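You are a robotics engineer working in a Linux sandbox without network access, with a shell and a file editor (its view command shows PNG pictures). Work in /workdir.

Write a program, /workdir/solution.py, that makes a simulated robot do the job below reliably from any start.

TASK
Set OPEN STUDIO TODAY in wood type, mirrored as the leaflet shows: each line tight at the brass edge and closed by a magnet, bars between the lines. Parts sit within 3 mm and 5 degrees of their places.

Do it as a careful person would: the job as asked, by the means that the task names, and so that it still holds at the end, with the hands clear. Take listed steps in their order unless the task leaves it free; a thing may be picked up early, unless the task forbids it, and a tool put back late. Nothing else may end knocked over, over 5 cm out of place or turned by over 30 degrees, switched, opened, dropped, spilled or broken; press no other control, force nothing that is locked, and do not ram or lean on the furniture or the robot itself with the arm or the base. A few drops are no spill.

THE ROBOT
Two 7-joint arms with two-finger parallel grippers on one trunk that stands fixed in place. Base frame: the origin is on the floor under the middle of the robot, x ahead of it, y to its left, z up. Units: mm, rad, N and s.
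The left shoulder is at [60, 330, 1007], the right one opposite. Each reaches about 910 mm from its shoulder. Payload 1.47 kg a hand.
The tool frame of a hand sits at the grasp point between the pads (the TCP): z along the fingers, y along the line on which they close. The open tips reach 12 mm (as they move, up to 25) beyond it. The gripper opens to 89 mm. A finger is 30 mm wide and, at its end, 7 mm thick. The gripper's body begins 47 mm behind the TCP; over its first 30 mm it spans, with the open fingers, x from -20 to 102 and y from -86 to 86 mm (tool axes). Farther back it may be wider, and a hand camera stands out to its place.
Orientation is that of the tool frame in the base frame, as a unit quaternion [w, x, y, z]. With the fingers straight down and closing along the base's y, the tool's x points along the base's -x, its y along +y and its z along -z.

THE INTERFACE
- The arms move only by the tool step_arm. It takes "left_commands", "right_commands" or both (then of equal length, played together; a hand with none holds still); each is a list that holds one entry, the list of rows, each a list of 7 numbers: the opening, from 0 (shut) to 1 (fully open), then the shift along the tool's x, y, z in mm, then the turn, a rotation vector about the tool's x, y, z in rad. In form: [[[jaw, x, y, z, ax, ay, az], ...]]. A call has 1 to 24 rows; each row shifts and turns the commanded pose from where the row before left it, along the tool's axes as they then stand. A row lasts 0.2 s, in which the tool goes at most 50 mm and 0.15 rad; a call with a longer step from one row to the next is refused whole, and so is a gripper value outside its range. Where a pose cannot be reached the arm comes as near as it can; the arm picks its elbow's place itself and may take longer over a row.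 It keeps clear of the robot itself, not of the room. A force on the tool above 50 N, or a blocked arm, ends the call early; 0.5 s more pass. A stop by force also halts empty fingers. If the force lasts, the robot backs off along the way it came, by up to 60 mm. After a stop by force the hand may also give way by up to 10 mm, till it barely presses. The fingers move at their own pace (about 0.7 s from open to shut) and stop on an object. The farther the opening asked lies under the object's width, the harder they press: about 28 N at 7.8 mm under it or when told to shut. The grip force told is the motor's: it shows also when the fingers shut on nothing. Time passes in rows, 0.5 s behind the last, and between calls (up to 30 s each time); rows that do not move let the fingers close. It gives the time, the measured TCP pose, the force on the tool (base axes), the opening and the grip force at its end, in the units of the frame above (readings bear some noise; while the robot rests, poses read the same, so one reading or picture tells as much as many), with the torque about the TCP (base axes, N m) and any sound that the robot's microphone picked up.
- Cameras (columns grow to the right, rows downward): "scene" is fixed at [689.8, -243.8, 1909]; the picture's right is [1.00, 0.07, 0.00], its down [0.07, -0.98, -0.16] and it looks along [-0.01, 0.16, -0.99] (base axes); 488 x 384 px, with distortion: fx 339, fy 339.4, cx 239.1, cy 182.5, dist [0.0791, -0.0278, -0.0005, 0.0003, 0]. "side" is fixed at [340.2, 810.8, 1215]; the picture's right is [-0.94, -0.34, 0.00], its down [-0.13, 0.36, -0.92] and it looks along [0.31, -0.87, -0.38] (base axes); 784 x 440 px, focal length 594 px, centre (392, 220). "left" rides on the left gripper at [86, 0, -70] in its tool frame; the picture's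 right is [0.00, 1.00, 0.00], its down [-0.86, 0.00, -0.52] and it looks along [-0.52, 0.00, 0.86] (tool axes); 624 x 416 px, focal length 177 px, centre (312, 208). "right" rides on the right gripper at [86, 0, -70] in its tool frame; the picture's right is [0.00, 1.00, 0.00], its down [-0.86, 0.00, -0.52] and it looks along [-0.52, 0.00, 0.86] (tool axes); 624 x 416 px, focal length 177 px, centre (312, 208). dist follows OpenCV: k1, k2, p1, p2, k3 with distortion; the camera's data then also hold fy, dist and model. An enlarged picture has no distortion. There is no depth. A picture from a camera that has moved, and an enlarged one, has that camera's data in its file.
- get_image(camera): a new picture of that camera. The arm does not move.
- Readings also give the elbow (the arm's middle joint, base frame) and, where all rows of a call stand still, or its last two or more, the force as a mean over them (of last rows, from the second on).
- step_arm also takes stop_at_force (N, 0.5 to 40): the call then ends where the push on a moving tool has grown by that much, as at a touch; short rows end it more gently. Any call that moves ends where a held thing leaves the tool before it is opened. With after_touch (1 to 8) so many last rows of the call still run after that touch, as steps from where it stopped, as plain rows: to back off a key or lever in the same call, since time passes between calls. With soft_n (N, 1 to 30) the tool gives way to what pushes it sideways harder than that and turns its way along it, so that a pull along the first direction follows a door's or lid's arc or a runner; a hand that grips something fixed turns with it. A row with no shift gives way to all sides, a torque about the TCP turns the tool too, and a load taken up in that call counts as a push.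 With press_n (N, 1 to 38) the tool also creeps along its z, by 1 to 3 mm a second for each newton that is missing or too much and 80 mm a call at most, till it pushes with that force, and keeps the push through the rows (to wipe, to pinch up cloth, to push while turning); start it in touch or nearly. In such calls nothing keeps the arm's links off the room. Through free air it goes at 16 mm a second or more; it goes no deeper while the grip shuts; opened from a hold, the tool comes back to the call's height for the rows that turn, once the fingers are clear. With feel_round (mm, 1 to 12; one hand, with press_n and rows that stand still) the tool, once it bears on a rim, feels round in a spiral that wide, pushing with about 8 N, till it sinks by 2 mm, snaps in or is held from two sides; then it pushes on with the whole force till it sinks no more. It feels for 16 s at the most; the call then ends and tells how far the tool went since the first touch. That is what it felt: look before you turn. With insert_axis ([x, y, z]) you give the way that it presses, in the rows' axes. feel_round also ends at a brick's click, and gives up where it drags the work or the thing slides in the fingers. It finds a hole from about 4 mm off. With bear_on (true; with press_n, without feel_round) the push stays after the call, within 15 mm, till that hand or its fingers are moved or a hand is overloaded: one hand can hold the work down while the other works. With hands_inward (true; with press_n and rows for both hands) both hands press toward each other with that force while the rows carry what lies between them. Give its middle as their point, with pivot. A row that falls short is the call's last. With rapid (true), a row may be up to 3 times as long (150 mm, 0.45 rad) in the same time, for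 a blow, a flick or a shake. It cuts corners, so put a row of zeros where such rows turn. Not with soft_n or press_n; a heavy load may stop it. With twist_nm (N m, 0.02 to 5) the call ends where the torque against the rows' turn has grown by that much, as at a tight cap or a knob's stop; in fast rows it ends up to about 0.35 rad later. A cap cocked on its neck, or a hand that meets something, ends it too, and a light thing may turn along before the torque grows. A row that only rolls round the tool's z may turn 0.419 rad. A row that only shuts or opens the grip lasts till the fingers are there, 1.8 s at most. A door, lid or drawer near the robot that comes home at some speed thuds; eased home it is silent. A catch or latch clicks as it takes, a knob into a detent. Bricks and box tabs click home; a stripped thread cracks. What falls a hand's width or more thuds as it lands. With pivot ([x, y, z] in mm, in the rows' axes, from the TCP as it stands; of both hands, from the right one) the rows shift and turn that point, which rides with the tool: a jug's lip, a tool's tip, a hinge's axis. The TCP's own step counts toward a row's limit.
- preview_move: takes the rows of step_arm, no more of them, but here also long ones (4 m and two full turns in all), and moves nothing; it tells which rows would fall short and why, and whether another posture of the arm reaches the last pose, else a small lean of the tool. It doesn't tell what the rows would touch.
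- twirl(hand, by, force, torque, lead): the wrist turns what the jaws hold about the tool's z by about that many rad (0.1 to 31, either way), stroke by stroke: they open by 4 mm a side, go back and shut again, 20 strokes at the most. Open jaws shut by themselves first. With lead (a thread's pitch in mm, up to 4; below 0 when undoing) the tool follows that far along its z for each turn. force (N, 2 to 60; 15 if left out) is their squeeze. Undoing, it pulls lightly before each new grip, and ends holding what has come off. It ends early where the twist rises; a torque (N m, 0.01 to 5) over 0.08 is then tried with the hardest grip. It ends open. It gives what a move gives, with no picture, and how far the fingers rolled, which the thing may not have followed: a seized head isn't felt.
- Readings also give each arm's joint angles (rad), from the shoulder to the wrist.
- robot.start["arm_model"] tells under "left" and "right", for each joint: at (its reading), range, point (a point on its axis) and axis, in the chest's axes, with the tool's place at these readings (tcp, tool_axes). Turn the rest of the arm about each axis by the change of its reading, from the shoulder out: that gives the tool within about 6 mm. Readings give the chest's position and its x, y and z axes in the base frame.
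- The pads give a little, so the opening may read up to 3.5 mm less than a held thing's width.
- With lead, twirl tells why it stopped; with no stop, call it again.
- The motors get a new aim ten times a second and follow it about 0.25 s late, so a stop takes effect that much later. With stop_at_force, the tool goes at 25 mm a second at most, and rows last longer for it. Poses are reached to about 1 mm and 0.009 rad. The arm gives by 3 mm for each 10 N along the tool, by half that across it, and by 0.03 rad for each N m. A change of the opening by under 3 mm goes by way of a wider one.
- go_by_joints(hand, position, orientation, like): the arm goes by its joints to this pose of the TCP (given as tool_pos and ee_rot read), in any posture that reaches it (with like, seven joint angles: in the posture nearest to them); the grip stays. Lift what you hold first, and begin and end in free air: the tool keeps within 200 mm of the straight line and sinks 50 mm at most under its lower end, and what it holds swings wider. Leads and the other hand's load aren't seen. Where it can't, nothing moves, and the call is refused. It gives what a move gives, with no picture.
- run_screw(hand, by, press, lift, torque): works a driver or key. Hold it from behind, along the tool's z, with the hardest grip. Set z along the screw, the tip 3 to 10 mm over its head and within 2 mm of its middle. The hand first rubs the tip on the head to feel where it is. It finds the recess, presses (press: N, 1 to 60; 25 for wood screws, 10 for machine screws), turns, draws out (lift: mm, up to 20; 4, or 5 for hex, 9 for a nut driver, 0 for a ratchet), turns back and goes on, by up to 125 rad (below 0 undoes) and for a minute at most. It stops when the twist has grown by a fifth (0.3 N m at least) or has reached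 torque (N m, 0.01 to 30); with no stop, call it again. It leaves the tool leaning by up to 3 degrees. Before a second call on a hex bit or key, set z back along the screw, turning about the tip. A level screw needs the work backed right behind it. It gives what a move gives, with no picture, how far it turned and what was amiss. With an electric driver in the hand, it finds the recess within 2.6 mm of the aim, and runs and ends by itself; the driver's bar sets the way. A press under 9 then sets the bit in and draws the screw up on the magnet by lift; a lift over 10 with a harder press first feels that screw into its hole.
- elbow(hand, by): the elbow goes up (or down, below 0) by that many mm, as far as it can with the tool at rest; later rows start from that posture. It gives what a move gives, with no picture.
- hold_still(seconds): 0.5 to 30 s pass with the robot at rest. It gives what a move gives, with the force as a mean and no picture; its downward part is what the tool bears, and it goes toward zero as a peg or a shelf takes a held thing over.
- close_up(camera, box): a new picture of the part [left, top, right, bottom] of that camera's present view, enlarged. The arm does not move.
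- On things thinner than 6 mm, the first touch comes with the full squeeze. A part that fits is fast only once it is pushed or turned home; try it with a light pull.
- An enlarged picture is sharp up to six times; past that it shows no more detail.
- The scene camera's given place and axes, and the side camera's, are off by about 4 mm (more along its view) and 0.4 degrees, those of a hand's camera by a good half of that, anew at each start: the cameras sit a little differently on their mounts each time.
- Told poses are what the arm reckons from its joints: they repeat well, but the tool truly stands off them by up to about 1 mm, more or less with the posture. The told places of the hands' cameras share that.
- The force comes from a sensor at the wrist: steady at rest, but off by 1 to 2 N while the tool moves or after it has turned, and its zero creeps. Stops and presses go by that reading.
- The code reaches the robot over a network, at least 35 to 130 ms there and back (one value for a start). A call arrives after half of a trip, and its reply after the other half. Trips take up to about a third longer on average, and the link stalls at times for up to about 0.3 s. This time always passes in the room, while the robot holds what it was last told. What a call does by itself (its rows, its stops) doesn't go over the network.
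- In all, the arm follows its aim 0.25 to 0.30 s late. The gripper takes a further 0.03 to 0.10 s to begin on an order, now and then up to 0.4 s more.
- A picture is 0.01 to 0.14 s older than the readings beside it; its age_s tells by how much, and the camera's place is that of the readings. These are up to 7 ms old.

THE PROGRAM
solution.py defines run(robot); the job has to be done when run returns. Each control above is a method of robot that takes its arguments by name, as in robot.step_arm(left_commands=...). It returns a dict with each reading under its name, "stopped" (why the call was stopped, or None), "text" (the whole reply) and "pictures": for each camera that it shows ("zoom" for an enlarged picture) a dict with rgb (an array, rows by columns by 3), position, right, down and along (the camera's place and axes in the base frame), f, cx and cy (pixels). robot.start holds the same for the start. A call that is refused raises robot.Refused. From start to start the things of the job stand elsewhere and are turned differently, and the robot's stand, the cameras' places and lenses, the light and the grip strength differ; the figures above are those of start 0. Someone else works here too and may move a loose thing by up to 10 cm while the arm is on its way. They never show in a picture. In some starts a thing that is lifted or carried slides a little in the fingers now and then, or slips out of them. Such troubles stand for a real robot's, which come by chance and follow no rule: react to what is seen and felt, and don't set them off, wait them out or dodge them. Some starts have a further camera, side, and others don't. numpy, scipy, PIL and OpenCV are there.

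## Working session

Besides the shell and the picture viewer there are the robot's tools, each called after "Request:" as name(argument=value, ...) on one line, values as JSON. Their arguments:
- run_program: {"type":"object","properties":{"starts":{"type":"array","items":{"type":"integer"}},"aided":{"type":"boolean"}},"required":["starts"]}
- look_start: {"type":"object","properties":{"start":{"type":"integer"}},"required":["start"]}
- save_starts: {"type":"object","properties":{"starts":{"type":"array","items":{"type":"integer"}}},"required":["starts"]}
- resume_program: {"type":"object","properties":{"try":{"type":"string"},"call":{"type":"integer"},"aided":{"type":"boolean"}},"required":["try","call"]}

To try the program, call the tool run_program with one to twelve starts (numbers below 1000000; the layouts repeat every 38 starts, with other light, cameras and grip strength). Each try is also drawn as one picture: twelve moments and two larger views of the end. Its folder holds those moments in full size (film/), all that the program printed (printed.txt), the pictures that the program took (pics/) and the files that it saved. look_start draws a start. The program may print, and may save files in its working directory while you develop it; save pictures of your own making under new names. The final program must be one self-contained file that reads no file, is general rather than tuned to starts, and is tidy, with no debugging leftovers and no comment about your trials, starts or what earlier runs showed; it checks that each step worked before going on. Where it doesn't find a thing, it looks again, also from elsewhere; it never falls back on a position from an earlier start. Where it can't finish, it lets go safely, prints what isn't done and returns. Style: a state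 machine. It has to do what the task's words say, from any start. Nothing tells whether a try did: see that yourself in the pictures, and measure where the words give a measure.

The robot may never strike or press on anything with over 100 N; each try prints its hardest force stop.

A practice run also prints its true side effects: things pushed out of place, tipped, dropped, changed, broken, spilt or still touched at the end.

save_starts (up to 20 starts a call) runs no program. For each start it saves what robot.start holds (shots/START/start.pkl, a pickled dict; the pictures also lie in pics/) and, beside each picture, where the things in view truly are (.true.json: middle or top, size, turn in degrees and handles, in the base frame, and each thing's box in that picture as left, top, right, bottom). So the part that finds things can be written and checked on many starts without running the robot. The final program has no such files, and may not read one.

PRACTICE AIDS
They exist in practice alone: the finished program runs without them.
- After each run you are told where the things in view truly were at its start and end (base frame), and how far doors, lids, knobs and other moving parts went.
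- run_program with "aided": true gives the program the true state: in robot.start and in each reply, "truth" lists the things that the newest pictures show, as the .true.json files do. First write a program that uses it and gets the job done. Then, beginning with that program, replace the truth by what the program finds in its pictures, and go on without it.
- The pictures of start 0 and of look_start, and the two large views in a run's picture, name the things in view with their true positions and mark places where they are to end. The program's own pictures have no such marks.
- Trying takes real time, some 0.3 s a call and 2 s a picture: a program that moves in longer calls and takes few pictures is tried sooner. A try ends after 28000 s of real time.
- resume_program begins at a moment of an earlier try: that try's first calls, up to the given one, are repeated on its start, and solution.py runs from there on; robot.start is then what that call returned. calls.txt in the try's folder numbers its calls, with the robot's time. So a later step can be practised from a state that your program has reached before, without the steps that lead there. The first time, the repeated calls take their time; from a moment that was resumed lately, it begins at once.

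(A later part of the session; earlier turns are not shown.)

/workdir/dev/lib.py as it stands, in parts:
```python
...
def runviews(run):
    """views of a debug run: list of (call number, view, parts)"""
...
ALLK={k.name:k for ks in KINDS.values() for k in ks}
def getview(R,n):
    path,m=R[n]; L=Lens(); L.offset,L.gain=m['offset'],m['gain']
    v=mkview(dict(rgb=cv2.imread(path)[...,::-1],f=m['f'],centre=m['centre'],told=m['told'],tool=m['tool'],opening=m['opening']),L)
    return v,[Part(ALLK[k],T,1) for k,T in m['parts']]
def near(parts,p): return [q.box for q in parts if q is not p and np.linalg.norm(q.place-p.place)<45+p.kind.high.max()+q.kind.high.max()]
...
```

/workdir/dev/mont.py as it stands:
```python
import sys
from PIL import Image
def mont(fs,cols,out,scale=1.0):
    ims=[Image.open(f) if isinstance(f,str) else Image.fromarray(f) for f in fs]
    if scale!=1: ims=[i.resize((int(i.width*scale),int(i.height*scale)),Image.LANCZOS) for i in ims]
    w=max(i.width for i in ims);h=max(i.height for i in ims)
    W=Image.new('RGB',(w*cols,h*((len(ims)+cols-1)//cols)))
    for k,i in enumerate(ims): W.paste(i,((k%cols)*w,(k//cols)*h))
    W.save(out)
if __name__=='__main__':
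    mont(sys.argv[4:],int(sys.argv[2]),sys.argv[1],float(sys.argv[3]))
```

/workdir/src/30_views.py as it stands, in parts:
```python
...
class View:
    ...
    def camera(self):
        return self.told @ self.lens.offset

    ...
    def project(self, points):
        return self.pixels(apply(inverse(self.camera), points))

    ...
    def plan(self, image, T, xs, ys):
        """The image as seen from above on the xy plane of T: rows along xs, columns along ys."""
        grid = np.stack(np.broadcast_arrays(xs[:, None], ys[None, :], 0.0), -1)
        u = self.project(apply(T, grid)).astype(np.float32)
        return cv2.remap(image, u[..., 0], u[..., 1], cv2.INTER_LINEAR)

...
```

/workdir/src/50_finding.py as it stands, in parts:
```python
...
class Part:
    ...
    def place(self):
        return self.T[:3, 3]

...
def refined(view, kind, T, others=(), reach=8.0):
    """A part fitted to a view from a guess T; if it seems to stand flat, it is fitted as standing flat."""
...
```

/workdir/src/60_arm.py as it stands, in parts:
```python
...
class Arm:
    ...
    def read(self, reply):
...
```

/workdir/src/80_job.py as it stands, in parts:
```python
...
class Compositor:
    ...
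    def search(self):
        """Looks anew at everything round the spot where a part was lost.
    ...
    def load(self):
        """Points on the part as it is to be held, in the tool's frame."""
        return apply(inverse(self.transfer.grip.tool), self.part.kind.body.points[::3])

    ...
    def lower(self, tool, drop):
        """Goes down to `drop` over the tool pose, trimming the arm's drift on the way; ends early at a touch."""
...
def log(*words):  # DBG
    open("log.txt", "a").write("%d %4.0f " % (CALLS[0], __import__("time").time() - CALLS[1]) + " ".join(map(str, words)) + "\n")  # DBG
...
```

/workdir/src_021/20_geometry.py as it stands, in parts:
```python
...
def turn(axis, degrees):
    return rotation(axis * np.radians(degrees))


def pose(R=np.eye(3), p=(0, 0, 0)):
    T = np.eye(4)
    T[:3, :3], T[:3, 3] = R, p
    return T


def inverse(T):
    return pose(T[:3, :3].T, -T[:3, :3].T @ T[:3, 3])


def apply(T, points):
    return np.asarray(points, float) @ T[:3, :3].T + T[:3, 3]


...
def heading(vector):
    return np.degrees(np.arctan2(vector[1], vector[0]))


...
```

```bash
cd /workdir && cat dev/lib.py && cat dev/t15.py && ls shots/37 shots/37/* | head -30 && python -c "
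import json,glob
f=glob.glob('shots/37/**/*.true.json',recursive=True)
print(f)
d=json.load(open([x for x in f if 'scene' in x][0]))
print(json.dumps(d)[:3000])
"; head -60 runs/022_start37/log.txt
```

```text
import glob,pickle,sys,os
sys.path.insert(0,'/workdir/dev')
for f in sorted(glob.glob('/workdir/src/*.py')): exec(compile(open(f).read(),f,'exec'))
from mont import mont
def mkview(d,lens):
    v=View.__new__(View); v.__dict__.update(d); v.rgb=np.asarray(d['rgb'],np.float32); v.lens=lens; v._smooth=None; v._masks={}; return v
def overlay(v,model,T,blockers=(),im=None,col=(0,255,0)):
    im=v.rgb.astype(np.uint8).copy() if im is None else im
    e=visible_edges(model,v,inverse(v.camera)@T,blockers)
    for u in v.project(apply(T,e.points)): cv2.circle(im,(int(u[0]*16),int(u[1]*16)),14,col,-1,cv2.LINE_AA,4)
    return im
np.set_printoptions(suppress=True,linewidth=170,precision=3)
def load_collect(path):
    D=pickle.load(open(path,'rb')); L={'left':Lens(),'right':Lens()}; TT={}
    for side in L:
        V=[mkview(e[2],L[side]) for e in D['log'] if e[0]=='cal' and e[1]==side]
        T=D['T'].copy(); T[2,3]=762
        balance_white(V,T)
        T,fit=calibrate_lens(V,T); TT[side]=T
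        print(side,fit.x[:3],fit.x[3:6]*1000,T[:3,3],heading(T[:3,0]).round(3),round(fit.support,2),fit.count,L[side].gain)
        for v in V:
            T2,f=fit_pose(CHASE,[v],T,(2,2,2,0,0,.01),(1,.7,.5)); print('   ',f.x[:3],np.degrees(f.x[5]).round(3),round(f.support,2))
    return D,L,TT
import json
def picview(path,opening=89,lens=None,base=np.eye(4)):
    j=json.load(open(path.replace('.png','.json'))); j['rgb']=cv2.imread(path)[...,::-1]
    class A: pass
    a=A(); a.base=base; a.opening=opening; a.lens=lens or Lens(); a.tool=np.eye(4)
    v=View.__new__(View); v.rgb=j['rgb'].astype(np.float32); v.f=j['f']; v.centre=np.array([j['cx'],j['cy']])-.5
    u,_,w=np.linalg.svd(np.c_[j['right'],j['down'],j['along']]); v.told=base@pose(u@w,j['position'])
    v.tool=v.told@inverse(CAMERA_IN_TOOL); v.opening=opening; v.lens=a.lens; v._smooth=None; v._masks={}
    return v
def runviews(run):
    """views of a debug run: list of (call number, view, parts)"""
    run=glob.glob(f'/workdir/runs/{run:03d}_*')[0] if isinstance(run,int) else run
    fs=sorted((f for f in glob.glob(run+'/pics/*.png') if not os.path.basename(f).startswith('000')),key=lambda f:int(os.path.basename(f).split('_')[0]))
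    out={}
    with open(run+'/views.pkl','rb') as f:
        nums=[int(l.split()[0]) for l in open(run+'/calls.txt') if l.split()[-1] in('close_up','get_image')]
        for num,path in zip(nums[-len(fs):],fs):
            try: m=pickle.load(f)
            except EOFError: break
            out[num]=(path,m)
    return out
ALLK={k.name:k for ks in KINDS.values() for k in ks}
def getview(R,n):
    path,m=R[n]; L=Lens(); L.offset,L.gain=m['offset'],m['gain']
    v=mkview(dict(rgb=cv2.imread(path)[...,::-1],f=m['f'],centre=m['centre'],told=m['told'],tool=m['tool'],opening=m['opening']),L)
    return v,[Part(ALLK[k],T,1) for k,T in m['parts']]
def near(parts,p): return [q.box for q in parts if q is not p and np.linalg.norm(q.place-p.place)<45+p.kind.high.max()+q.kind.high.max()]
def diag(v,kind,T,others=(),gamma=.7):
    im=(255*(v.rgb/255)**gamma).astype(np.uint8).copy(); Tc=inverse(v.camera)@T
    e=visible_edges(kind,v,Tc,others)
    u,n,sc,off,st=edge_profiles(v,Tc,e,kind.tint,0.7); o,clear=nearest_edges(off,st,kind.edge_floor)
    close=clear&(np.abs(o)<np.maximum(.45*sc,1.2))
    for a,c,k in zip(u,close,clear): cv2.circle(im,(int(a[0]*16),int(a[1]*16)),22,(0,255,0) if c else (255,255,0) if k else (255,0,255),-1,cv2.LINE_AA,4)
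    return im
exec(open('dev/lib.py').read())
import re
def inhand_events(pat):
    for d in sorted(glob.glob('runs/'+pat)):
        R=None; plan=None
        for l in open(d+'/log.txt'):
            if '<-' in l: plan=l
            if 'in hand' in l:
                R=R or runviews('/workdir/'+d); yield d,R,int(l.split()[0]),plan,l
def setup(d,R,n,plan):
    kind=ALLK[plan.split('<- ')[1].split()[0]]
    goal=np.array([float(x) for x in re.search(r' to \[(.*?)\]',plan)[1].split()])
    k=max((k for k in R if n-3<=k<=n),key=lambda k:(R[k][1]['f'],k)) if kind is not BAR else n
    v,parts=getview(R,k); return kind,goal,v,parts
if __name__=='__main__':
  ims=[]
  for d,R,n,plan,l in inhand_events('022*'):
    if '<- I' not in plan: continue
    kind,goal,v,parts=setup(d,R,n,plan)
    parts=[p for p in parts if p.kind is not kind]
    T=pose(turn(Z,-90),goal+32*Z); o=[p.box for p in parts if np.linalg.norm(p.place-T[:3,3])<40+20+p.kind.high.max()]
    p=held_part(v,kind,T,o); e=visible_edges(kind,v,inverse(v.camera)@p.T,o)
    print(d[5:],n,l.split()[4],round(p.match,2),np.round(likeness(v,kind,p.T,o),2),len(e.points),(p.place-T[:3,3]).round(1),v.tool[:3,0].round(1))
    ims.append(cv2.resize(diag(v,kind,p.T,o),None,fx=.5,fy=.5,interpolation=cv2.INTER_AREA))
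  mont(ims,4,'pics/a.png')
shots/37/start.pkl

shots/37:
pics
start.pkl

shots/37/pics:
000_left.json
000_left.png
000_left.true.json
000_right.json
000_right.png
000_right.true.json
000_scene.json
000_scene.png
000_scene.true.json
000_side.json
000_side.png
000_side.true.json
['shots/37/pics/000_side.true.json', 'shots/37/pics/000_scene.true.json', 'shots/37/pics/000_right.true.json', 'shots/37/pics/000_left.true.json']
{"time_s": 0.0, "things": [{"name": "spacing bar", "centre": [627.0, -302.0, 764.0], "size": [199.0, 18.0, 12.0], "yaw": 0.0, "tilt": 0, "foot_top_z": [758.0, 770.0], "box": [290, 137, 316, 195]}, {"name": "spacing bar", "centre": [627.0, -8.0, 764.0], "size": [199.0, 18.0, 12.0], "yaw": 0.0, "tilt": 0, "foot_top_z": [758.0, 770.0], "box": [207, 163, 230, 223]}, {"name": "letter o block", "centre": [609.0, 63.0, 770.0], "size": [26.0, 40.0, 23.0], "yaw": 165.0, "tilt": 0, "foot_top_z": [758.0, 781.0], "box": [192, 200, 205, 209]}, {"name": "letter p block", "centre": [603.0, -529.0, 766.0], "size": [23.0, 40.0, 23.0], "yaw": 131.0, "tilt": 15, "foot_top_z": [750.0, 783.0], "box": [362, 145, 378, 158]}, {"name": "letter e block", "centre": [643.0, 121.0, 770.0], "size": [20.0, 40.0, 23.0], "yaw": -112.0, "tilt": 0, "foot_top_z": [758.0, 781.0], "box": [174, 193, 183, 207]}, {"name": "letter n block", "centre": [723.0, -350.0, 770.0], "size": [28.0, 40.0, 23.0], "yaw": -39.0, "tilt": 0, "foot_top_z": [758.0, 781.0], "box": [299, 128, 314, 141]}, {"name": "red block magnet", "centre": [699.0, 166.0, 769.0], "size": [24.0, 36.0, 22.0], "yaw": -90.0, "tilt": 0, "foot_top_z": [758.0, 780.0], "box": [155, 182, 166, 195]}, {"name": "letter s block", "centre": [679.0, -552.0, 762.0], "size": [22.0, 40.0, 23.0], "yaw": -129.0, "tilt": 0, "foot_top_z": [750.0, 773.0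], "box": [361, 122, 374, 136]}, {"name": "letter t block", "centre": [546.0, 71.0, 770.0], "size": [21.0, 40.0, 23.0], "yaw": -111.0, "tilt": 0, "foot_top_z": [758.0, 781.0], "box": [198, 217, 206, 231]}, {"name": "letter u block", "centre": [756.0, -177.0, 765.0], "size": [27.0, 40.0, 23.0], "yaw": -173.0, "tilt": 20, "foot_top_z": [750.0, 781.0], "box": [247, 134, 262, 148]}, {"name": "letter d block", "centre": [594.0, 173.0, 770.0], "size": [25.0, 40.0, 23.0], "yaw": -121.0, "tilt": 0, "foot_top_z": [758.0, 781.0], "box": [161, 212, 173, 227]}, {"name": "letter i block", "centre": [624.0, -365.0, 770.0], "size": [13.0, 40.0, 23.0], "yaw": -125.0, "tilt": 0, "foot_top_z": [758.0, 781.0], "box": [317, 154, 325, 167]}, {"name": "letter o block", "centre": [536.0, 165.0, 770.0], "size": [26.0, 40.0, 23.0], "yaw": 149.0, "tilt": 0, "foot_top_z": [758.0, 781.0], "box": [167, 231, 182, 242]}, {"name": "red block magnet", "centre": [699.0, -476.0, 769.0], "size": [24.0, 36.0, 22.0], "yaw": -90.0, "tilt": 0, "foot_top_z": [758.0, 780.0], "box": [339, 123, 351, 136]}, {"name": "letter t block", "centre": [564.0, 240.0, 762.0], "size": [21.0, 40.0, 23.0], "yaw": 141.0, "tilt": 0, "foot_top_z": [750.0, 773.0], "box": [142, 230, 157, 241]}, {"name": "letter o block", "centre": [795.0, -446.0, 762.0], "size": [26.0, 40.0, 23.0], "yaw": 92.0, "tilt": 0, "foot_top_z": [750.0, 773.0], "box": [319, 99, 332, 115]}]}
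3   12   swung right [-2.424, 0.901, 2.299, 2.253, -0.627, 1.581, 1.323]
7   25   swung left [-2.423, 0.899, 2.299, 2.25, -0.627, 1.585, 1.325]
12   42 press 629.8601700731126 -153.73106625040785 [ 627.1 -153.1  762.3] 0.85 756
22   63 lens right [-0.6 -0.  -0.3] [ 0.1 -1.7  0.6] [-0.3 -1.1 -0.3] [ 1.1  1.2 -0.9] 0.8 [1.07 0.99 0.95]
25   71 touch True 0.39 [ 0.1 -0.1  0.1] 29.4
39  101 lens left [-2.9 -2.6 -0.4] [-0.8  1.8 -2.4] [ 0.7 -2.2  0.9] [ 1.3 -0.6 -2.1] 0.85 [1.04 0.99 0.98]
42  109 touch True -0.91 [-0.2  0.2  0.5] 29.4
48  120 leaflet ((np.float64(120.0), np.float64(32.0), -12.0), (np.float64(132.0), np.float64(490.0), 3.0))
52  125   found bar at (0, 146) 0.92 z 2.0 yaw -90 [-0.  0.  1.] 1 
53  126   found magnet at (72, 320) 0.99 z 7.0 yaw 90 [-0. -0.  1.] 1 
54  128   found O at (-90, 319) 1.0 z 7.5 yaw 149 [ 0. -0.  1.] 1 
55  130   found D at (-33, 327) 1.0 z 7.5 yaw -121 [0. 0. 1.] 1 
56  132   found D at (72, 261) 1.0 z 7.5 yaw -90 [-0. -0.  1.] 1 
57  135   found O at (-18, 218) 1.0 z 7.5 yaw 165 [-0.  0.  1.] 1 
58  137   found T at (-80, 226) 0.98 z 7.5 yaw -111 [-0.  0.  1.] 1 
64  149   found Y at (82, 405) 0.99 z -0.5 yaw -142 [ 0. -0.  1.] 1 
65  151   found T at (-62, 395) 1.0 z -0.5 yaw 141 [0. 0. 1.] 1 
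66  154   found E at (17, 276) 1.0 z 7.5 yaw -112 [-0. -0.  1.] 1 
72  163   found bar at (-0, -147) 0.92 z 2.0 yaw -90 [-0. -0.  1.] 1 
73  164   found magnet at (72, -320) 0.99 z 7.0 yaw 90 [-0. -0.  1.] 1 
74  165   found magnet at (0, -320) 0.98 z 7.0 yaw 90 [-0. -0.  1.] 1 
75  168   found O at (167, -290) 1.0 z -0.5 yaw 92 [0. 0. 1.] 1 
76  172   found U at (129, -21) 0.91 z 2.8 yaw -173 [ 0.33 -0.01  0.94] 1 
77  175   found A at (-73, -259) 1.0 z 7.5 yaw -59 [-0. -0.  1.] 1 
78  178   found N at (96, -195) 1.0 z 7.5 yaw 141 [0. 0. 1.] 1 
79  182   found I at (-3, -209) 0.98 z 7.5 yaw 56 [ 0. -0.  1.] 1 
83  188   found S at (52, -397) 0.99 z -0.5 yaw 51 [0. 0. 1.] 1 
84  191   found P at (-24, -374) 0.99 z 3.7 yaw 132 [ 0.19 -0.15  0.97] 1 
84  191 survey: ['A', 'D', 'D', 'E', 'I', 'N', 'O', 'O', 'O', 'P', 'S', 'T', 'T', 'U', 'Y', 'bar', 'bar', 'magnet', 'magnet', 'magnet']
84  191 a bar <- bar at (0, 146) right cost 0.0 gap 7.0 to [29.  0.  6.] lean 0 skew 0 w 18.0 [0. 0. 1.]
87  198   hover 0.0 [206.   -0.1   0. ] 0.0 z 2.0
87  198    None [-0.154, 1.196, 1.244, 1.26, -1.108, 1.4, 1.004]
91  205   anchor [-0.25  0.08  0.02] 0.02 0.83 1107 2
95  211   found bar at (-9, 175) 1.0 z 2.0 yaw -90 [-0.  0.  1.] 1 
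96  214   found O at (-18, 217) 1.0 z 7.5 yaw 165 [-0.  0.  1.] 1 
97  217   found T at (-80, 225) 1.0 z 7.5 yaw -111 [0. 0. 1.] 1 
97  218 a bar <- bar at (-0, -147) right cost 0.0 gap 7.0 to [29.  0.  6.] lean 0 skew 0 w 18.0 [0. 0. 1.]
100  225   hover 0.99 [-0.1 -0.6 -1.2] 0.1 z 0.8
103  232   shut 18.0 of 18.0 [-0.5 -0.   0.1] [0.  0.2 0. ]
108  248   anchor [ 0.58 -0.18 -0.47] -0.03 0.92 618 2
109  250   in hand 0.83 [0.37 0.59 0.18] [ 0.05 -0.05 -0.09]
111  255   above [ 0.48 -0.13 19.35] [0.21 0.27 0.17]
112  256   above [ 0.38 -0.03 14.45] [0.21 0.27 0.17]
113  264   lowered [-0.02  0.17  0.25] drop 0.3 [ 0.1 -0.   0.1] False
117  272   measured bar 1.0 [ 0.23  1.41 -0.  ] 0.1 True
117  275 a bar <- bar at (-9, 175) left cost 1.8 gap 7.0 to [-60. 160.   2.] lean 0 skew 0 w 18.0 [0. 0. 1.]
123  290   hover 0.94 [-0.6  0.  -0.6] 0.7 z 1.4
123  293 a bar <- bar at (-9, 175) left cost 2.1 gap 7.0 to [-60. 160.   2.] lean 1 skew 0 w 18.0 [0. 0. 1.]
126  299   hover 0.94 [ 0.   0.  -0.1] 1.2 z 1.3
129  305   shut 18.0 of 18.0 [-0.3 -0.1 -0.6] [0.2 0.2 0.5]
134  316   down [ 0.4 -0.2 -0.3] [ 0.5 -0.3  0. ]
137  321 a bar <- bar at (-60, 160) right cost 0.0 gap 7.0 to [-29.   0.   6.] lean 0 skew 0 w 18.0 [0. 0. 1.]
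142  333   hover 1.0 [ 0.7 -0.8 -0.9] 0.3 z 1.1
145  338   shut 18.0 of 18.0 [-0.   0.1  0.3] [-0.1  0.1  0.4]
150  348   anchor [-0.26  0.18 -0.11] -0.03 0.95 584 2
151  349   in hand 0.87 [0.52 0.47 0.11] [0.03 0.07 0.02]
153  352   above [ 0.13  0.33 18.5 ] [-0.14  0.07  0.15]
154  354   above [-0.07 -0.77 15.1 ] [ 0.43 -0.18  0.15]
155  359   lowered [ 0.03 -0.07  0.4 ] drop 0.3 [ 0.2  0.1 -0.3] False
159  363   measured bar 0.93 [-0.2  -0.32 -0.01] 0.1 True
```

```bash
cd /workdir && cat > dev/t16.py <<'EOF'
exec(open('dev/lib.py').read())
import re
acc={k:[] for k in 'SNOI'}
for d in sorted(glob.glob('runs/022*')):
    K=int(d.split('start')[1])%38
    truth=json.load(open(f'shots/{K}/pics/000_scene.true.json'))['things']
    L=open(d+'/log.txt').read().splitlines()
    m=re.search(r'press \S+ \S+ \[(.*?)\]','\n'.join(L)); C=np.array([float(x) for x in m[1].split()])
    R=runviews('/workdir/'+d); plan=None
    for l in L:
        if '<-' in l: plan=l
        if 'hover' in l and plan.split('<- ')[1].split()[0] in 'SNOI' and float(l.split()[3])>0.9:
            name=plan.split('<- ')[1].split()[0]; n=int(l.split()[0]); kind=ALLK[name]
            at=np.array([float(x) for x in re.search(r'at \((.*?)\)',plan)[1].split(',')])
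            v,parts=getview(R,n)
            p=min((p for p in parts if p.kind is kind),key=lambda p:np.linalg.norm(p.place[:2]-at))
            ts=[t for t in truth if t['name']==f'letter {name.lower()} block' and np.linalg.norm(np.array(t['centre'][:2])-C[:2]-p.place[:2])<6 and t['tilt']==0]
            if not ts: continue
            q=refined(v,kind,p.T,near(parts,p)); T=q.T
            dy=(heading(T[:3,0])-ts[0]['yaw']+180)%360-180
            if abs(abs(dy)-90)<80: continue
            if abs(dy)>90: T=T@pose(turn(Z,180))
            s=12; xs=(np.arange(32*s)+.5)/s-16; ys=22-(np.arange(44*s)+.5)/s
            g=np.stack(list(np.meshgrid(xs,ys))+[np.full((len(ys),len(xs)),11.5)],-1).reshape(-1,3)
            u=v.project(apply(T,g)).reshape(len(ys),len(xs),2).astype(np.float32)
            im=cv2.remap(v.rgb,u[...,0],u[...,1],cv2.INTER_LINEAR)
            eye=apply(inverse(T),v.camera[:3,3][None])[0]
            acc[name].append((im,eye,d))
pickle.dump(acc,open('/tmp/acc.pkl','wb'))
ims=[]
for k,a in acc.items():
    print(k,len(a),[e[1].round().tolist() for e in a])
    # ink top is dark in every view: max over views of brightness
    st=np.array([e[0].mean(2)/np.percentile(e[0].mean(2),90) for e in a])
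    mx=np.clip(np.sort(st,0)[-2],0,1)
    ims.append((np.dstack([mx,mx[::-1,::-1],mx[::-1,::-1]])*255).astype(np.uint8))
mont(ims,4,'pics/a.png')
EOF
python dev/t16.py
```

```text
Traceback (most recent call last):
  File "/workdir/dev/t16.py", line 15, in <module>
    v,parts=getview(R,n)
            ~~~~~~~^^^^^
  File "<string>", line 47, in getview
KeyError: 472
```

```bash
cd /workdir && sed -i 's/v,parts=getview(R,n)/n=max(k for k in R if k<=n); v,parts=getview(R,n)/' dev/t16.py && python dev/t16.py
```

```text
S 12 [[91.0, 0.0, 135.0], [-3.0, 21.0, 163.0], [90.0, 1.0, 129.0], [-57.0, 3.0, 148.0], [91.0, -4.0, 135.0], [-1.0, 67.0, 144.0], [-1.0, -44.0, 157.0], [93.0, 3.0, 134.0], [12.0, 0.0, 165.0], [80.0, -2.0, 137.0], [-89.0, -1.0, 127.0], [90.0, 1.0, 133.0]]
N 10 [[89.0, 2.0, 136.0], [-79.0, -2.0, 142.0], [-106.0, 5.0, 110.0], [80.0, -1.0, 134.0], [87.0, 2.0, 135.0], [-108.0, -3.0, 122.0], [98.0, -1.0, 116.0], [88.0, 0.0, 136.0], [-35.0, 0.0, 158.0], [86.0, 1.0, 133.0]]
O 33 [[-91.0, -0.0, 136.0], [-83.0, -2.0, 135.0], [3.0, -66.0, 145.0], [80.0, 3.0, 141.0], [60.0, 0.0, 149.0], [-118.0, 1.0, 110.0], [70.0, 2.0, 139.0], [89.0, 1.0, 132.0], [106.0, -1.0, 117.0], [-89.0, 6.0, 132.0], [80.0, 1.0, 133.0], [-80.0, 2.0, 134.0], [93.0, 2.0, 135.0], [93.0, -1.0, 136.0], [-83.0, -1.0, 135.0], [103.0, 3.0, 132.0], [-73.0, -1.0, 146.0], [81.0, -1.0, 144.0], [87.0, 0.0, 132.0], [88.0, -2.0, 131.0], [89.0, 2.0, 135.0], [-88.0, -1.0, 130.0], [90.0, 1.0, 131.0], [-90.0, 3.0, 124.0], [109.0, 3.0, 115.0], [-101.0, -3.0, 122.0], [83.0, -2.0, 135.0], [88.0, 2.0, 132.0], [69.0, 1.0, 140.0], [-68.0, 1.0, 142.0], [-88.0, -0.0, 133.0], [-86.0, -0.0, 132.0], [-100.0, -1.0, 130.0]]
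I 10 [[95.0, 1.0, 135.0], [-77.0, -0.0, 135.0], [-95.0, -1.0, 130.0], [118.0, 1.0, 119.0], [87.0, -1.0, 143.0], [95.0, 1.0, 136.0], [111.0, -0.0, 119.0], [-77.0, 1.0, 132.0], [98.0, -1.0, 136.0], [2.0, 81.0, 127.0]]
```

View /workdir/pics/a.png

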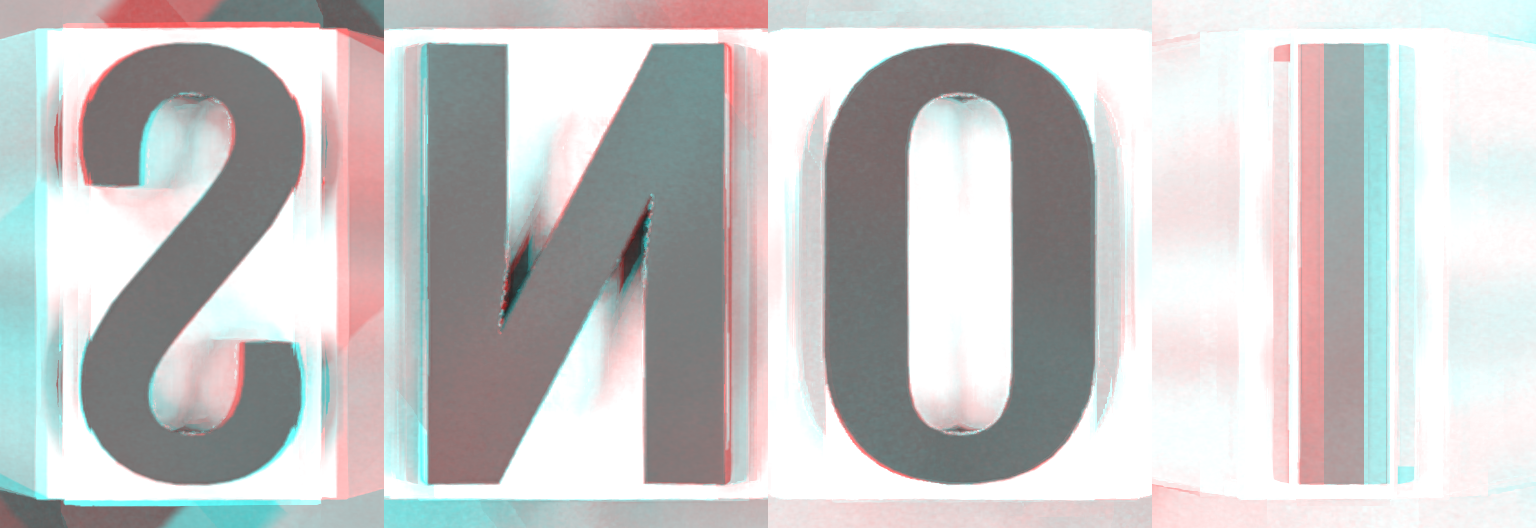

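```bash
cd /workdir && cat src/50_finding.py; sed -n 104,200p src/45_parts.py; grep -n "reversible" src/*.py
```

```text
# --------------------------------------------------------------------------- finding parts

KINDS = {"wood": list(LETTERS.values()), "red": [MAGNET], "brown": [BAR]}
LEAST_AREA = {"wood": 130, "red": 70, "brown": 900}
PLAUSIBLE, SEEN, LIKELY, SURE = 0.42, 0.62, 0.72, 0.88
DEEP_SHADE = 0.4


class Part:
    """A part, where it was last seen, and how well it then matched the picture (0 to 1)."""

    def __init__(self, kind, T, match):
        self.kind, self.T, self.match = kind, T, match
        self.doubted = self.seen_from_sides = False

    @property
    def box(self):
        return self.kind.box(self.T)

    @property
    def place(self):
        return self.T[:3, 3]

    @property
    def upright(self):
        return self.T[2, 2] > 0.75

    def __str__(self):
        return "{} at ({:.0f}, {:.0f})".format(self.kind.name, *self.place[:2])


def in_chase(point):
    return bool(np.all(np.abs(point[:2]) < CHASE_OUTER))


def ground(point):
    """The height of what lies under a point: the chase's floor, the bed or the desk."""
    if in_chase(point):
        return 0.0
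    return BED_Z if np.all(np.abs(point[:2]) < BED_HALF) else DESK_Z


def up_axis(T):
    """The axis of the frame T that points most nearly up, in that frame."""
    k = np.abs(T[2, :3]).argmax()
    return np.eye(3)[k] * np.sign(T[2, k])


def tilt_of(T):
    """By how many degrees a part at T is off lying on one of its faces."""
    return np.degrees(np.arccos(min(1.0, np.abs(T[2, :3]).max())))


def levelled(T):
    """The orientation of T without its slight tilt."""
    up = T[:3, :3] @ up_axis(T)
    axis = np.cross(up, Z)
    return rotation(axis * np.arccos(min(up[2], 1.0)) / max(np.linalg.norm(axis), 1e-9)) @ T[:3, :3]


def slopes_at(spot):
    """The ways in which a part may lie at a spot, as (tilt, height under its middle): flat, or on the bed's edge."""
    slopes = [(np.eye(3), ground(spot))]
    for k in range(2):
        beyond = np.abs(spot[:2]) - BED_HALF
        if abs(beyond[k]) < 22 and beyond[1 - k] < 15:
            outward = np.eye(3)[k] * np.sign(spot[k])
            slopes.append((turn(np.cross(Z, outward), 17), BED_Z - 2))
    return slopes


def covered(view, boxes, margin=0.0):
    """The pixels of a view that the boxes cover."""
    canvas = np.zeros(view.rgb.shape[:2], np.uint8)
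    back = inverse(view.camera)
    for T, low, high in boxes:
        seen = apply(back @ T, corners(np.subtract(low, margin), np.add(high, margin)))
        if seen[:, 2].min() > 5:
            cv2.fillConvexPoly(canvas, cv2.convexHull(np.round(view.pixels(seen)).astype(np.int32)), 1)
    return canvas > 0


def blobs(view, mask, least_area):
    """The patches of a mask that cover at least so many square mm, as (spot on the press, pixels), largest first."""
    joined = cv2.morphologyEx(mask.astype(np.uint8), cv2.MORPH_CLOSE, np.ones((3, 3)))
    _, labels, stats, middles = cv2.connectedComponentsWithStats(joined)
    found = []
    for i in 1 + np.argsort(-stats[1:, cv2.CC_STAT_AREA]):
        if stats[i, cv2.CC_STAT_AREA] < 12:
            break
        spot = view.on_plane(middles[i], 6.0)
        if stats[i, cv2.CC_STAT_AREA] / view.scale_at(spot) ** 2 >= least_area:
            found.append((spot, labels == i))
    return found


def likeness(view, kind, T, others):
    """How well the colours on a part at T agree with the picture, and how much of the part shows."""
    eye = view.camera[:3, 3]
    weight = np.maximum(((apply(inverse(T), eye) - kind.skin) * kind.skin_normals).sum(1), 0)
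    points, weight = apply(T, kind.skin[weight > 0]), weight[weight > 0] / weight.sum()
    u = view.project(points)
    shows = view.contains(u) & ~hidden(eye, points, view.finger_boxes() + walls_near(T[:3, 3]) + list(others))
    columns, rows = np.round(u[shows]).astype(int).T
    drawn = kind.draw(view, inverse(view.camera) @ T, np.zeros(view.rgb.shape[:2], np.uint8))
    agreement = 1.0
    for label, agreeing, rim in ((1, view.mask(kind.material, DEEP_SHADE), 0.4), (2, ~view.mask(kind.material), 1.3)):
        size = 1 + 2 * max(1, round(rim * view.scale_at(T[:3, 3])))
        share = weight[shows] * cv2.erode(np.uint8(drawn == label), np.ones((size, size)))[rows, columns]
        agreement *= (share @ agreeing[rows, columns] + 0.01) / (share.sum() + 0.01)
    return agreement, weight[shows].sum()


def judged(views, kind, T, fit, others, poses=None):
    """A part at a fitted pose, with its match to the views; `poses` tells where each of them has it."""
    agreement, shown = np.array([likeness(view, kind, seen, others) for view, seen in zip(views, poses or [T])]).T
    enough = fit.count >= 20 and shown.max() > 0.25
    return Part(kind, T, fit.support * (agreement @ shown) / shown.sum() if enough else 0.0)


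def flush(view, T, others):
    """A bar's pose T, slid along its length to where the picture has its ends."""
    ticks = np.arange(-260, 261)
    points = apply(T, ticks[:, None] * Y + BAR.high @ np.abs(up_axis(T)) * up_axis(T))
    u = view.project(points)
    shows = view.contains(u) & ~hidden(view.camera[:3, 3], points, view.finger_boxes() + list(others))
    columns, rows = np.round(u[shows]).astype(int).T
    votes = np.zeros(len(ticks))
    votes[shows] = 2.0 * view.mask("brown", DEEP_SHADE)[rows, columns] - 1
    score = np.convolve(votes, np.ones(int(BAR.size[1])), "same") - 0.05 * np.abs(ticks) + 4 * (ticks == 0)
    return T @ pose(p=ticks[score.argmax()] * Y)


def slid(view, kind, T, others, reaches):
    """A part fitted to a view from a guess T, whose height and tilt are kept."""
    def moved(x):
        return shifted(pose(rotation(x[3:]) @ T[:3, :3], T[:3, 3]), x[:3])

    back = inverse(view.camera)
    fit = fit_edges(kind, [view], lambda x, _: back @ moved(x), (3, 3, 0.03, 0, 0, 0.1), reaches, others)
    return judged([view], kind, moved(fit.x), fit, others)


def flat_height(kind, T):
    """The height of a part's middle if it lies flat on the ground near the pose T."""
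    heights = {ground(T[:3, 3] + shift) + kind.high @ np.abs(up_axis(T)) for shift in (3 * X, -3 * X, 3 * Y, -3 * Y)}
    return min(heights, key=lambda z: abs(z - T[2, 3]))


def refined(view, kind, T, others=(), reach=8.0):
    """A part fitted to a view from a guess T; if it seems to stand flat, it is fitted as standing flat."""
    T = flush(view, T, others) if kind is BAR else T
    reaches = [r for r in (8.0, 5.0, 3.5, 2.5) if r <= min(reach, kind.size.max() / 7)]
    T, _ = fit_pose(kind, [view], T, (6, 6, 6, 0.12, 0.12, 0.2), reaches + [2.0, 1.5], others)
    T, fit = fit_pose(kind, [view], T, (4, 4, 4, 0.15, 0.15, 0.15), (1.5, 1.0, 0.7), others)
    best = judged([view], kind, T, fit, others)
    eye, points, height = view.camera[:3, 3], kind.corners(T), flat_height(kind, T)
    if best.match < 0.3:
        return best
    sunk = min(map(ground, points)) - points[:, 2].min()
    best.match *= np.clip(1.4 - 0.1 * sunk, 0.3, 1.0)
    if tilt_of(T) < 25 and T[2, 3] - height < 0.05 * np.linalg.norm(eye - T[:3, 3]):
        place = eye + (T[:3, 3] - eye) * (height - eye[2]) / (T[2, 3] - eye[2])
        flat = slid(view, kind, pose(levelled(T), place), others, (2.0, 1.5, 1.0, 0.7))
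        alike, impossible = degrees_between(flat.T, T) < 5, sunk > 1 and in_chase(T[:3, 3])
        if alike and impossible:
            flat.match = max(flat.match, best.match - 0.1)
        if flat.match > best.match - (0.25 if impossible else 0.1 if alike else 0.03):
            return flat
    return best


def seen_again(view, part, others):
    """A known part fitted to a new view; a height and tilt that were seen from the sides are kept."""
    if part.seen_from_sides:
        return slid(view, part.kind, part.T, others, (3.5, 2.5, 2.0, 1.5, 1.0, 0.7))
    return refined(view, part.kind, part.T, others)


def triangulated(views, kind, T, others):
    """A part fitted to views from several sides, from a guess T."""
    T, _ = fit_pose(kind, views, T, (4, 4, 4, 0.2, 0.2, 0.2), (3.5, 2.5, 2.0, 1.5, 1.5, 1.2), others)
    seen = {id(view): inverse(view.camera) @ T for view in views}
    fit = fit_across(kind, views, lambda x, view: seen[id(view)] @ twist(x), (2, 2, 2, 0.1, 0.1, 0.1),
                     POSTURE_SPREAD, (2.5, 2.0, 1.5, 1.0, 0.7), others)
    poses = [view.camera @ twist(x) @ seen[id(view)] @ twist(fit.x[0]) for view, x in zip(views, fit.x[1:])]
    part = judged(views, kind, T @ twist(fit.x[0]), fit, others, poses)
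    height = flat_height(kind, part.T)
    if tilt_of(part.T) < 4 and abs(part.place[2] - height) < 2:
        part.T = pose(levelled(part.T), (*part.place[:2], height))
    part.seen_from_sides = True
    return part


def held_part(view, kind, T, others):
    """A part fitted between the fingers from a guess T.

    A shadow may pass for an edge, so the fit is also tried a little to both sides. The part counts as swung
    in the fingers only if that fits clearly better; a magnet's outline does not tell.
    """
    view.opening += 5
    T = flush(view, T, others) if kind is BAR else T
    closing = np.abs(np.round(view.tool[:3, 1] @ T[:3, :3]))

    def fitted(guess, swing, reaches):
        spread = np.r_[5 - 4 * closing, 0.01 + swing * closing]
        return judged([view], kind, *fit_pose(kind, [view], guess, spread, reaches, others), others)

    best, swung = (fitted(T, swing, (5, 3.5, 2.5, 1.5, 1, 0.7, 0.5)) for swing in (0.004, 0.15))
    for guess in [shifted(best.T, shift * view.tool[:3, 0]) for shift in (-1.8, 1.8)]:
        nudged = fitted(guess, 0.004, (1, 1, 0.7, 0.5))
        best = nudged if nudged.match > best.match + 0.08 else best
    return swung if kind is not MAGNET and swung.match > best.match + 0.04 else best


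def upright_guesses(view, kinds, spot, blob, unknown):
    """The poses at which drawings of the kinds, standing upright and turned every way, best cover a blob."""
    radius = max(np.linalg.norm(kind.high) for kind in kinds)
    scale = min(1.0, 30 / radius / view.scale_at(spot))
    rows, columns = np.nonzero(blob)
    half = int(radius * view.scale_at(spot) * scale * 1.3) + 3
    border = 1.7 * half / scale
    origin = np.array([columns.min(), rows.min()]) - border
    size = ((np.array([np.ptp(columns), np.ptp(rows)]) + 2 * border) * scale).astype(int) + 1
    evidence = 0.5 * view.mask(kinds[0].material) + 0.5 * view.mask(kinds[0].material, 0.6)
    evidence = cv2.GaussianBlur(np.float32(np.where(unknown, 0.5, evidence)), (0, 0), 0.4 / scale)
    warp = np.c_[scale * np.eye(2), (0.5 - origin) * scale - 0.5]
    evidence = cv2.warpAffine(evidence, warp, tuple(size), borderValue=0.5)
    ticks = [origin[k] + (np.arange(size[k] - 2 * half) + half + 0.5) / scale - 0.5 for k in (0, 1)]
    back, middle = inverse(view.camera), view.project(spot)
    corner = middle - (half + 0.5) / scale + 0.5
    weights = np.float32([0.0, 2.0, -1.2, -0.5])
    guesses = []
    for kind, (tilt, floor) in product(kinds, slopes_at(spot)):
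        z, scores = floor + kind.high[2], []
        for yaw in range(0, 180 if kind.reversible else 360, 10):
            R = tilt @ turn(Z, yaw)
            drawn = kind.draw(view, back @ pose(R, view.on_plane(middle, z)),
                              np.zeros((2 * half + 1,) * 2, np.uint8), corner, scale)
            drawn[(cv2.dilate(drawn, np.ones((5, 5))) > 0) & (drawn == 0)] = 3
            _, score, _, (i, j) = cv2.minMaxLoc(cv2.matchTemplate(evidence, weights[drawn], cv2.TM_CCORR))
            scores.append((score - np.sum(drawn == 1), kind, pose(R, view.on_plane((ticks[0][i], ticks[1][j]), z))))
        guesses += [guess for k, guess in enumerate(scores)
                    if guess[0] >= max(scores[k - 1][0], scores[k + 1 - len(scores)][0])]
    guesses.sort(key=lambda guess: -guess[0])
    return [guess[1:] for guess in guesses[:3 + len(kinds) // 2 + len(slopes_at(spot))]]


def bar_guesses(view, spot, blob):
    """Poses of a bar along a blob, lying on the ground or on other things."""
    pixels = np.argwhere(blob)[::3, ::-1]
    for rise in (0.0, WALL_HEIGHT, 2 * WALL_HEIGHT):
        points = view.on_plane(pixels, ground(spot) + BAR.high[2] + rise)
        way = np.linalg.eigh(np.cov(points.T))[1][:, 2]
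        yield BAR, pose(turn(Z, heading(way) + 90), points.mean(0))


class Hull:
    """The space round a spot, in cells; each tells for each view how its pixel speaks for a part's face being there."""

    CELL, SHAPE = 2.0, np.array([50, 50, 42])

    def __init__(self, views, material, spot, fresh, others, terrain):
        self.spot, self.corner = spot, np.r_[spot[:2] - self.CELL * self.SHAPE[:2] / 2, DESK_Z - 6]
        cells = self.corner + self.CELL * (np.argwhere(np.ones(self.SHAPE)) + 0.5)
        self.solid = np.float32(cells[:, 2] < terrain.heights(cells, 0) - 2.5)
        self.eyes = np.array([view.camera[:3, 3] for view in views])
        self.votes = np.zeros((2, len(cells), len(views)), np.float32)
        for k, view in enumerate(views):
            u = view.project(cells)
            shows = view.contains(u) & ~hidden(self.eyes[k], cells, view.finger_boxes() + walls_near(spot) + others)
            columns, rows = np.round(u[shows]).astype(int).T
            self.votes[0, shows, k] = (np.float32(fresh[k]) - ~view.mask(material, DEEP_SHADE))[rows, columns]
            self.votes[1, shows, k] = 0.2 - view.mask(material)[rows, columns]
        self.votes = self.votes.reshape(-1, len(views))

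    def scores(self, speckles, R, p):
        """How well a part agrees with the views at each of many orientations R and places p."""
        points, normals, dark = speckles
        cells = ((points @ R.transpose(0, 2, 1) + (p - self.corner)[:, None]) / self.CELL).astype(int)
        cells = np.ravel_multi_index(np.moveaxis(cells, -1, 0), self.SHAPE, mode="clip")
        sight = self.eyes - p[:, None]
        facing = np.maximum(normals @ (sight / np.linalg.norm(sight, axis=-1, keepdims=True) @ R).transpose(0, 2, 1), 0)
        return (facing * self.votes[cells + dark * len(self.solid)]).sum((1, 2)) - 3000 * self.solid[cells].sum(1)

    def guesses(self, kind):
        """The poses, however tilted or raised, that agree best: found by climbing from many random ones."""
        random, speckles = np.random.default_rng(0), kind.speckles(6)
        R = Rotation.random(4000, random).as_matrix()
        rise = random.uniform(ground(self.spot) + 5, 42, (len(R), 1))
        p = self.spot + (self.eyes[0] - self.spot) * (rise - self.spot[2]) / (self.eyes[0, 2] - self.spot[2])
        p += random.normal(0, 6, p.shape) * [1, 1, 0]
        scores = self.scores(speckles, R, p)
        for count, stride in zip((80, 70, 60, 50, 40, 35, 30, 25, 20, 20), (5, 4, 4, 3, 3, 2, 2, 1.5, 1, 1)):
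            best = np.argsort(-scores)[:count]
            steps = random.normal(0, stride, (count, 24, 6)) * np.sign(np.arange(24))[:, None]
            R = Rotation.from_rotvec(0.06 * steps[..., 3:].reshape(-1, 3)).as_matrix() @ np.repeat(R[best], 24, 0)
            p = (p[best, None] + 0.6 * steps[..., :3]).reshape(-1, 3)
            scores = self.scores(speckles, R, p)
            best = scores.reshape(count, 24).argmax(1) + 24 * np.arange(count)
            R, p, scores = R[best], p[best], scores[best]
        chosen = []
        for T in (pose(R[k], p[k]) for k in np.argsort(-scores)):
            if all(degrees_between(T, other) > 15 or distance(T, other) > 5 for other in chosen):
                chosen.append(T)
        return chosen[:5] + variants(kind, chosen[0])


def variants(kind, T):
    """The other poses at which a part's body fills about the same room as at T."""
    middle = pose(p=(kind.body_low + kind.body_high) / 2)
    return [T @ middle @ pose(turn(Z, flip) @ turn(Y, roll)) @ inverse(middle)
            for flip, roll in product((0, 180), (0, 90, 180, 270))][1:]


def is_plain(part):
    """Whether one view is enough to tell how a part lies."""
    return part is not None and part.match >= SURE and (tilt_of(part.T) < 1 or not in_chase(part.place))


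def best_of(parts, least):
    """The part that matches best, if any matches well enough."""
    return max((part for part in parts if part.match >= least), key=lambda part: part.match, default=None)


def leaflet_boxes(view):
    """Steps that enclose the leaflet, which leans back from its foot behind the bed."""
    xs, ys = np.arange(BED_HALF[0] + 2, 260.0, 2), np.arange(-600.0, 600.0, 2)
    paper = view.plan(np.uint8(view.mask("paper")), pose(p=DESK_Z * Z), xs, ys)
    paper = cv2.morphologyEx(paper, cv2.MORPH_CLOSE, np.ones((5, 5)))
    count, labels, stats, _ = cv2.connectedComponentsWithStats(paper)
    if count < 2 or stats[1:, cv2.CC_STAT_WIDTH].max() < 100:
        return []
    rows, columns = np.nonzero(labels == 1 + stats[1:, cv2.CC_STAT_WIDTH].argmax())
    foot = xs[int(np.percentile(rows, 0.5))]
    span = ys[columns[xs[rows] < foot + 16]]
    return [(np.eye(4), (foot + back - 2, span.min() - 4, DESK_Z), (foot + back + 10, span.max() + 4, DESK_Z + rise))
            for back in range(0, 200, 10) for rise in [min(LEAFLET_SLOPE * (back + 10), LEAFLET_HEIGHT)]]
BAR = Kind("bar", (18, 199, 12), "brown", (1.0, -0.4, -0.6), rounding=1.2)
src/45_parts.py:15:        self.reversible = name in ("bar", "magnet", "O", "I", "N", "S")
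src/50_finding.py:238:        for yaw in range(0, 180 if kind.reversible else 360, 10):
src/70_planning.py:11:        self.poses = [self.T, self.T @ pose(turn(Z, 180))] if kind.reversible else [self.T]
```

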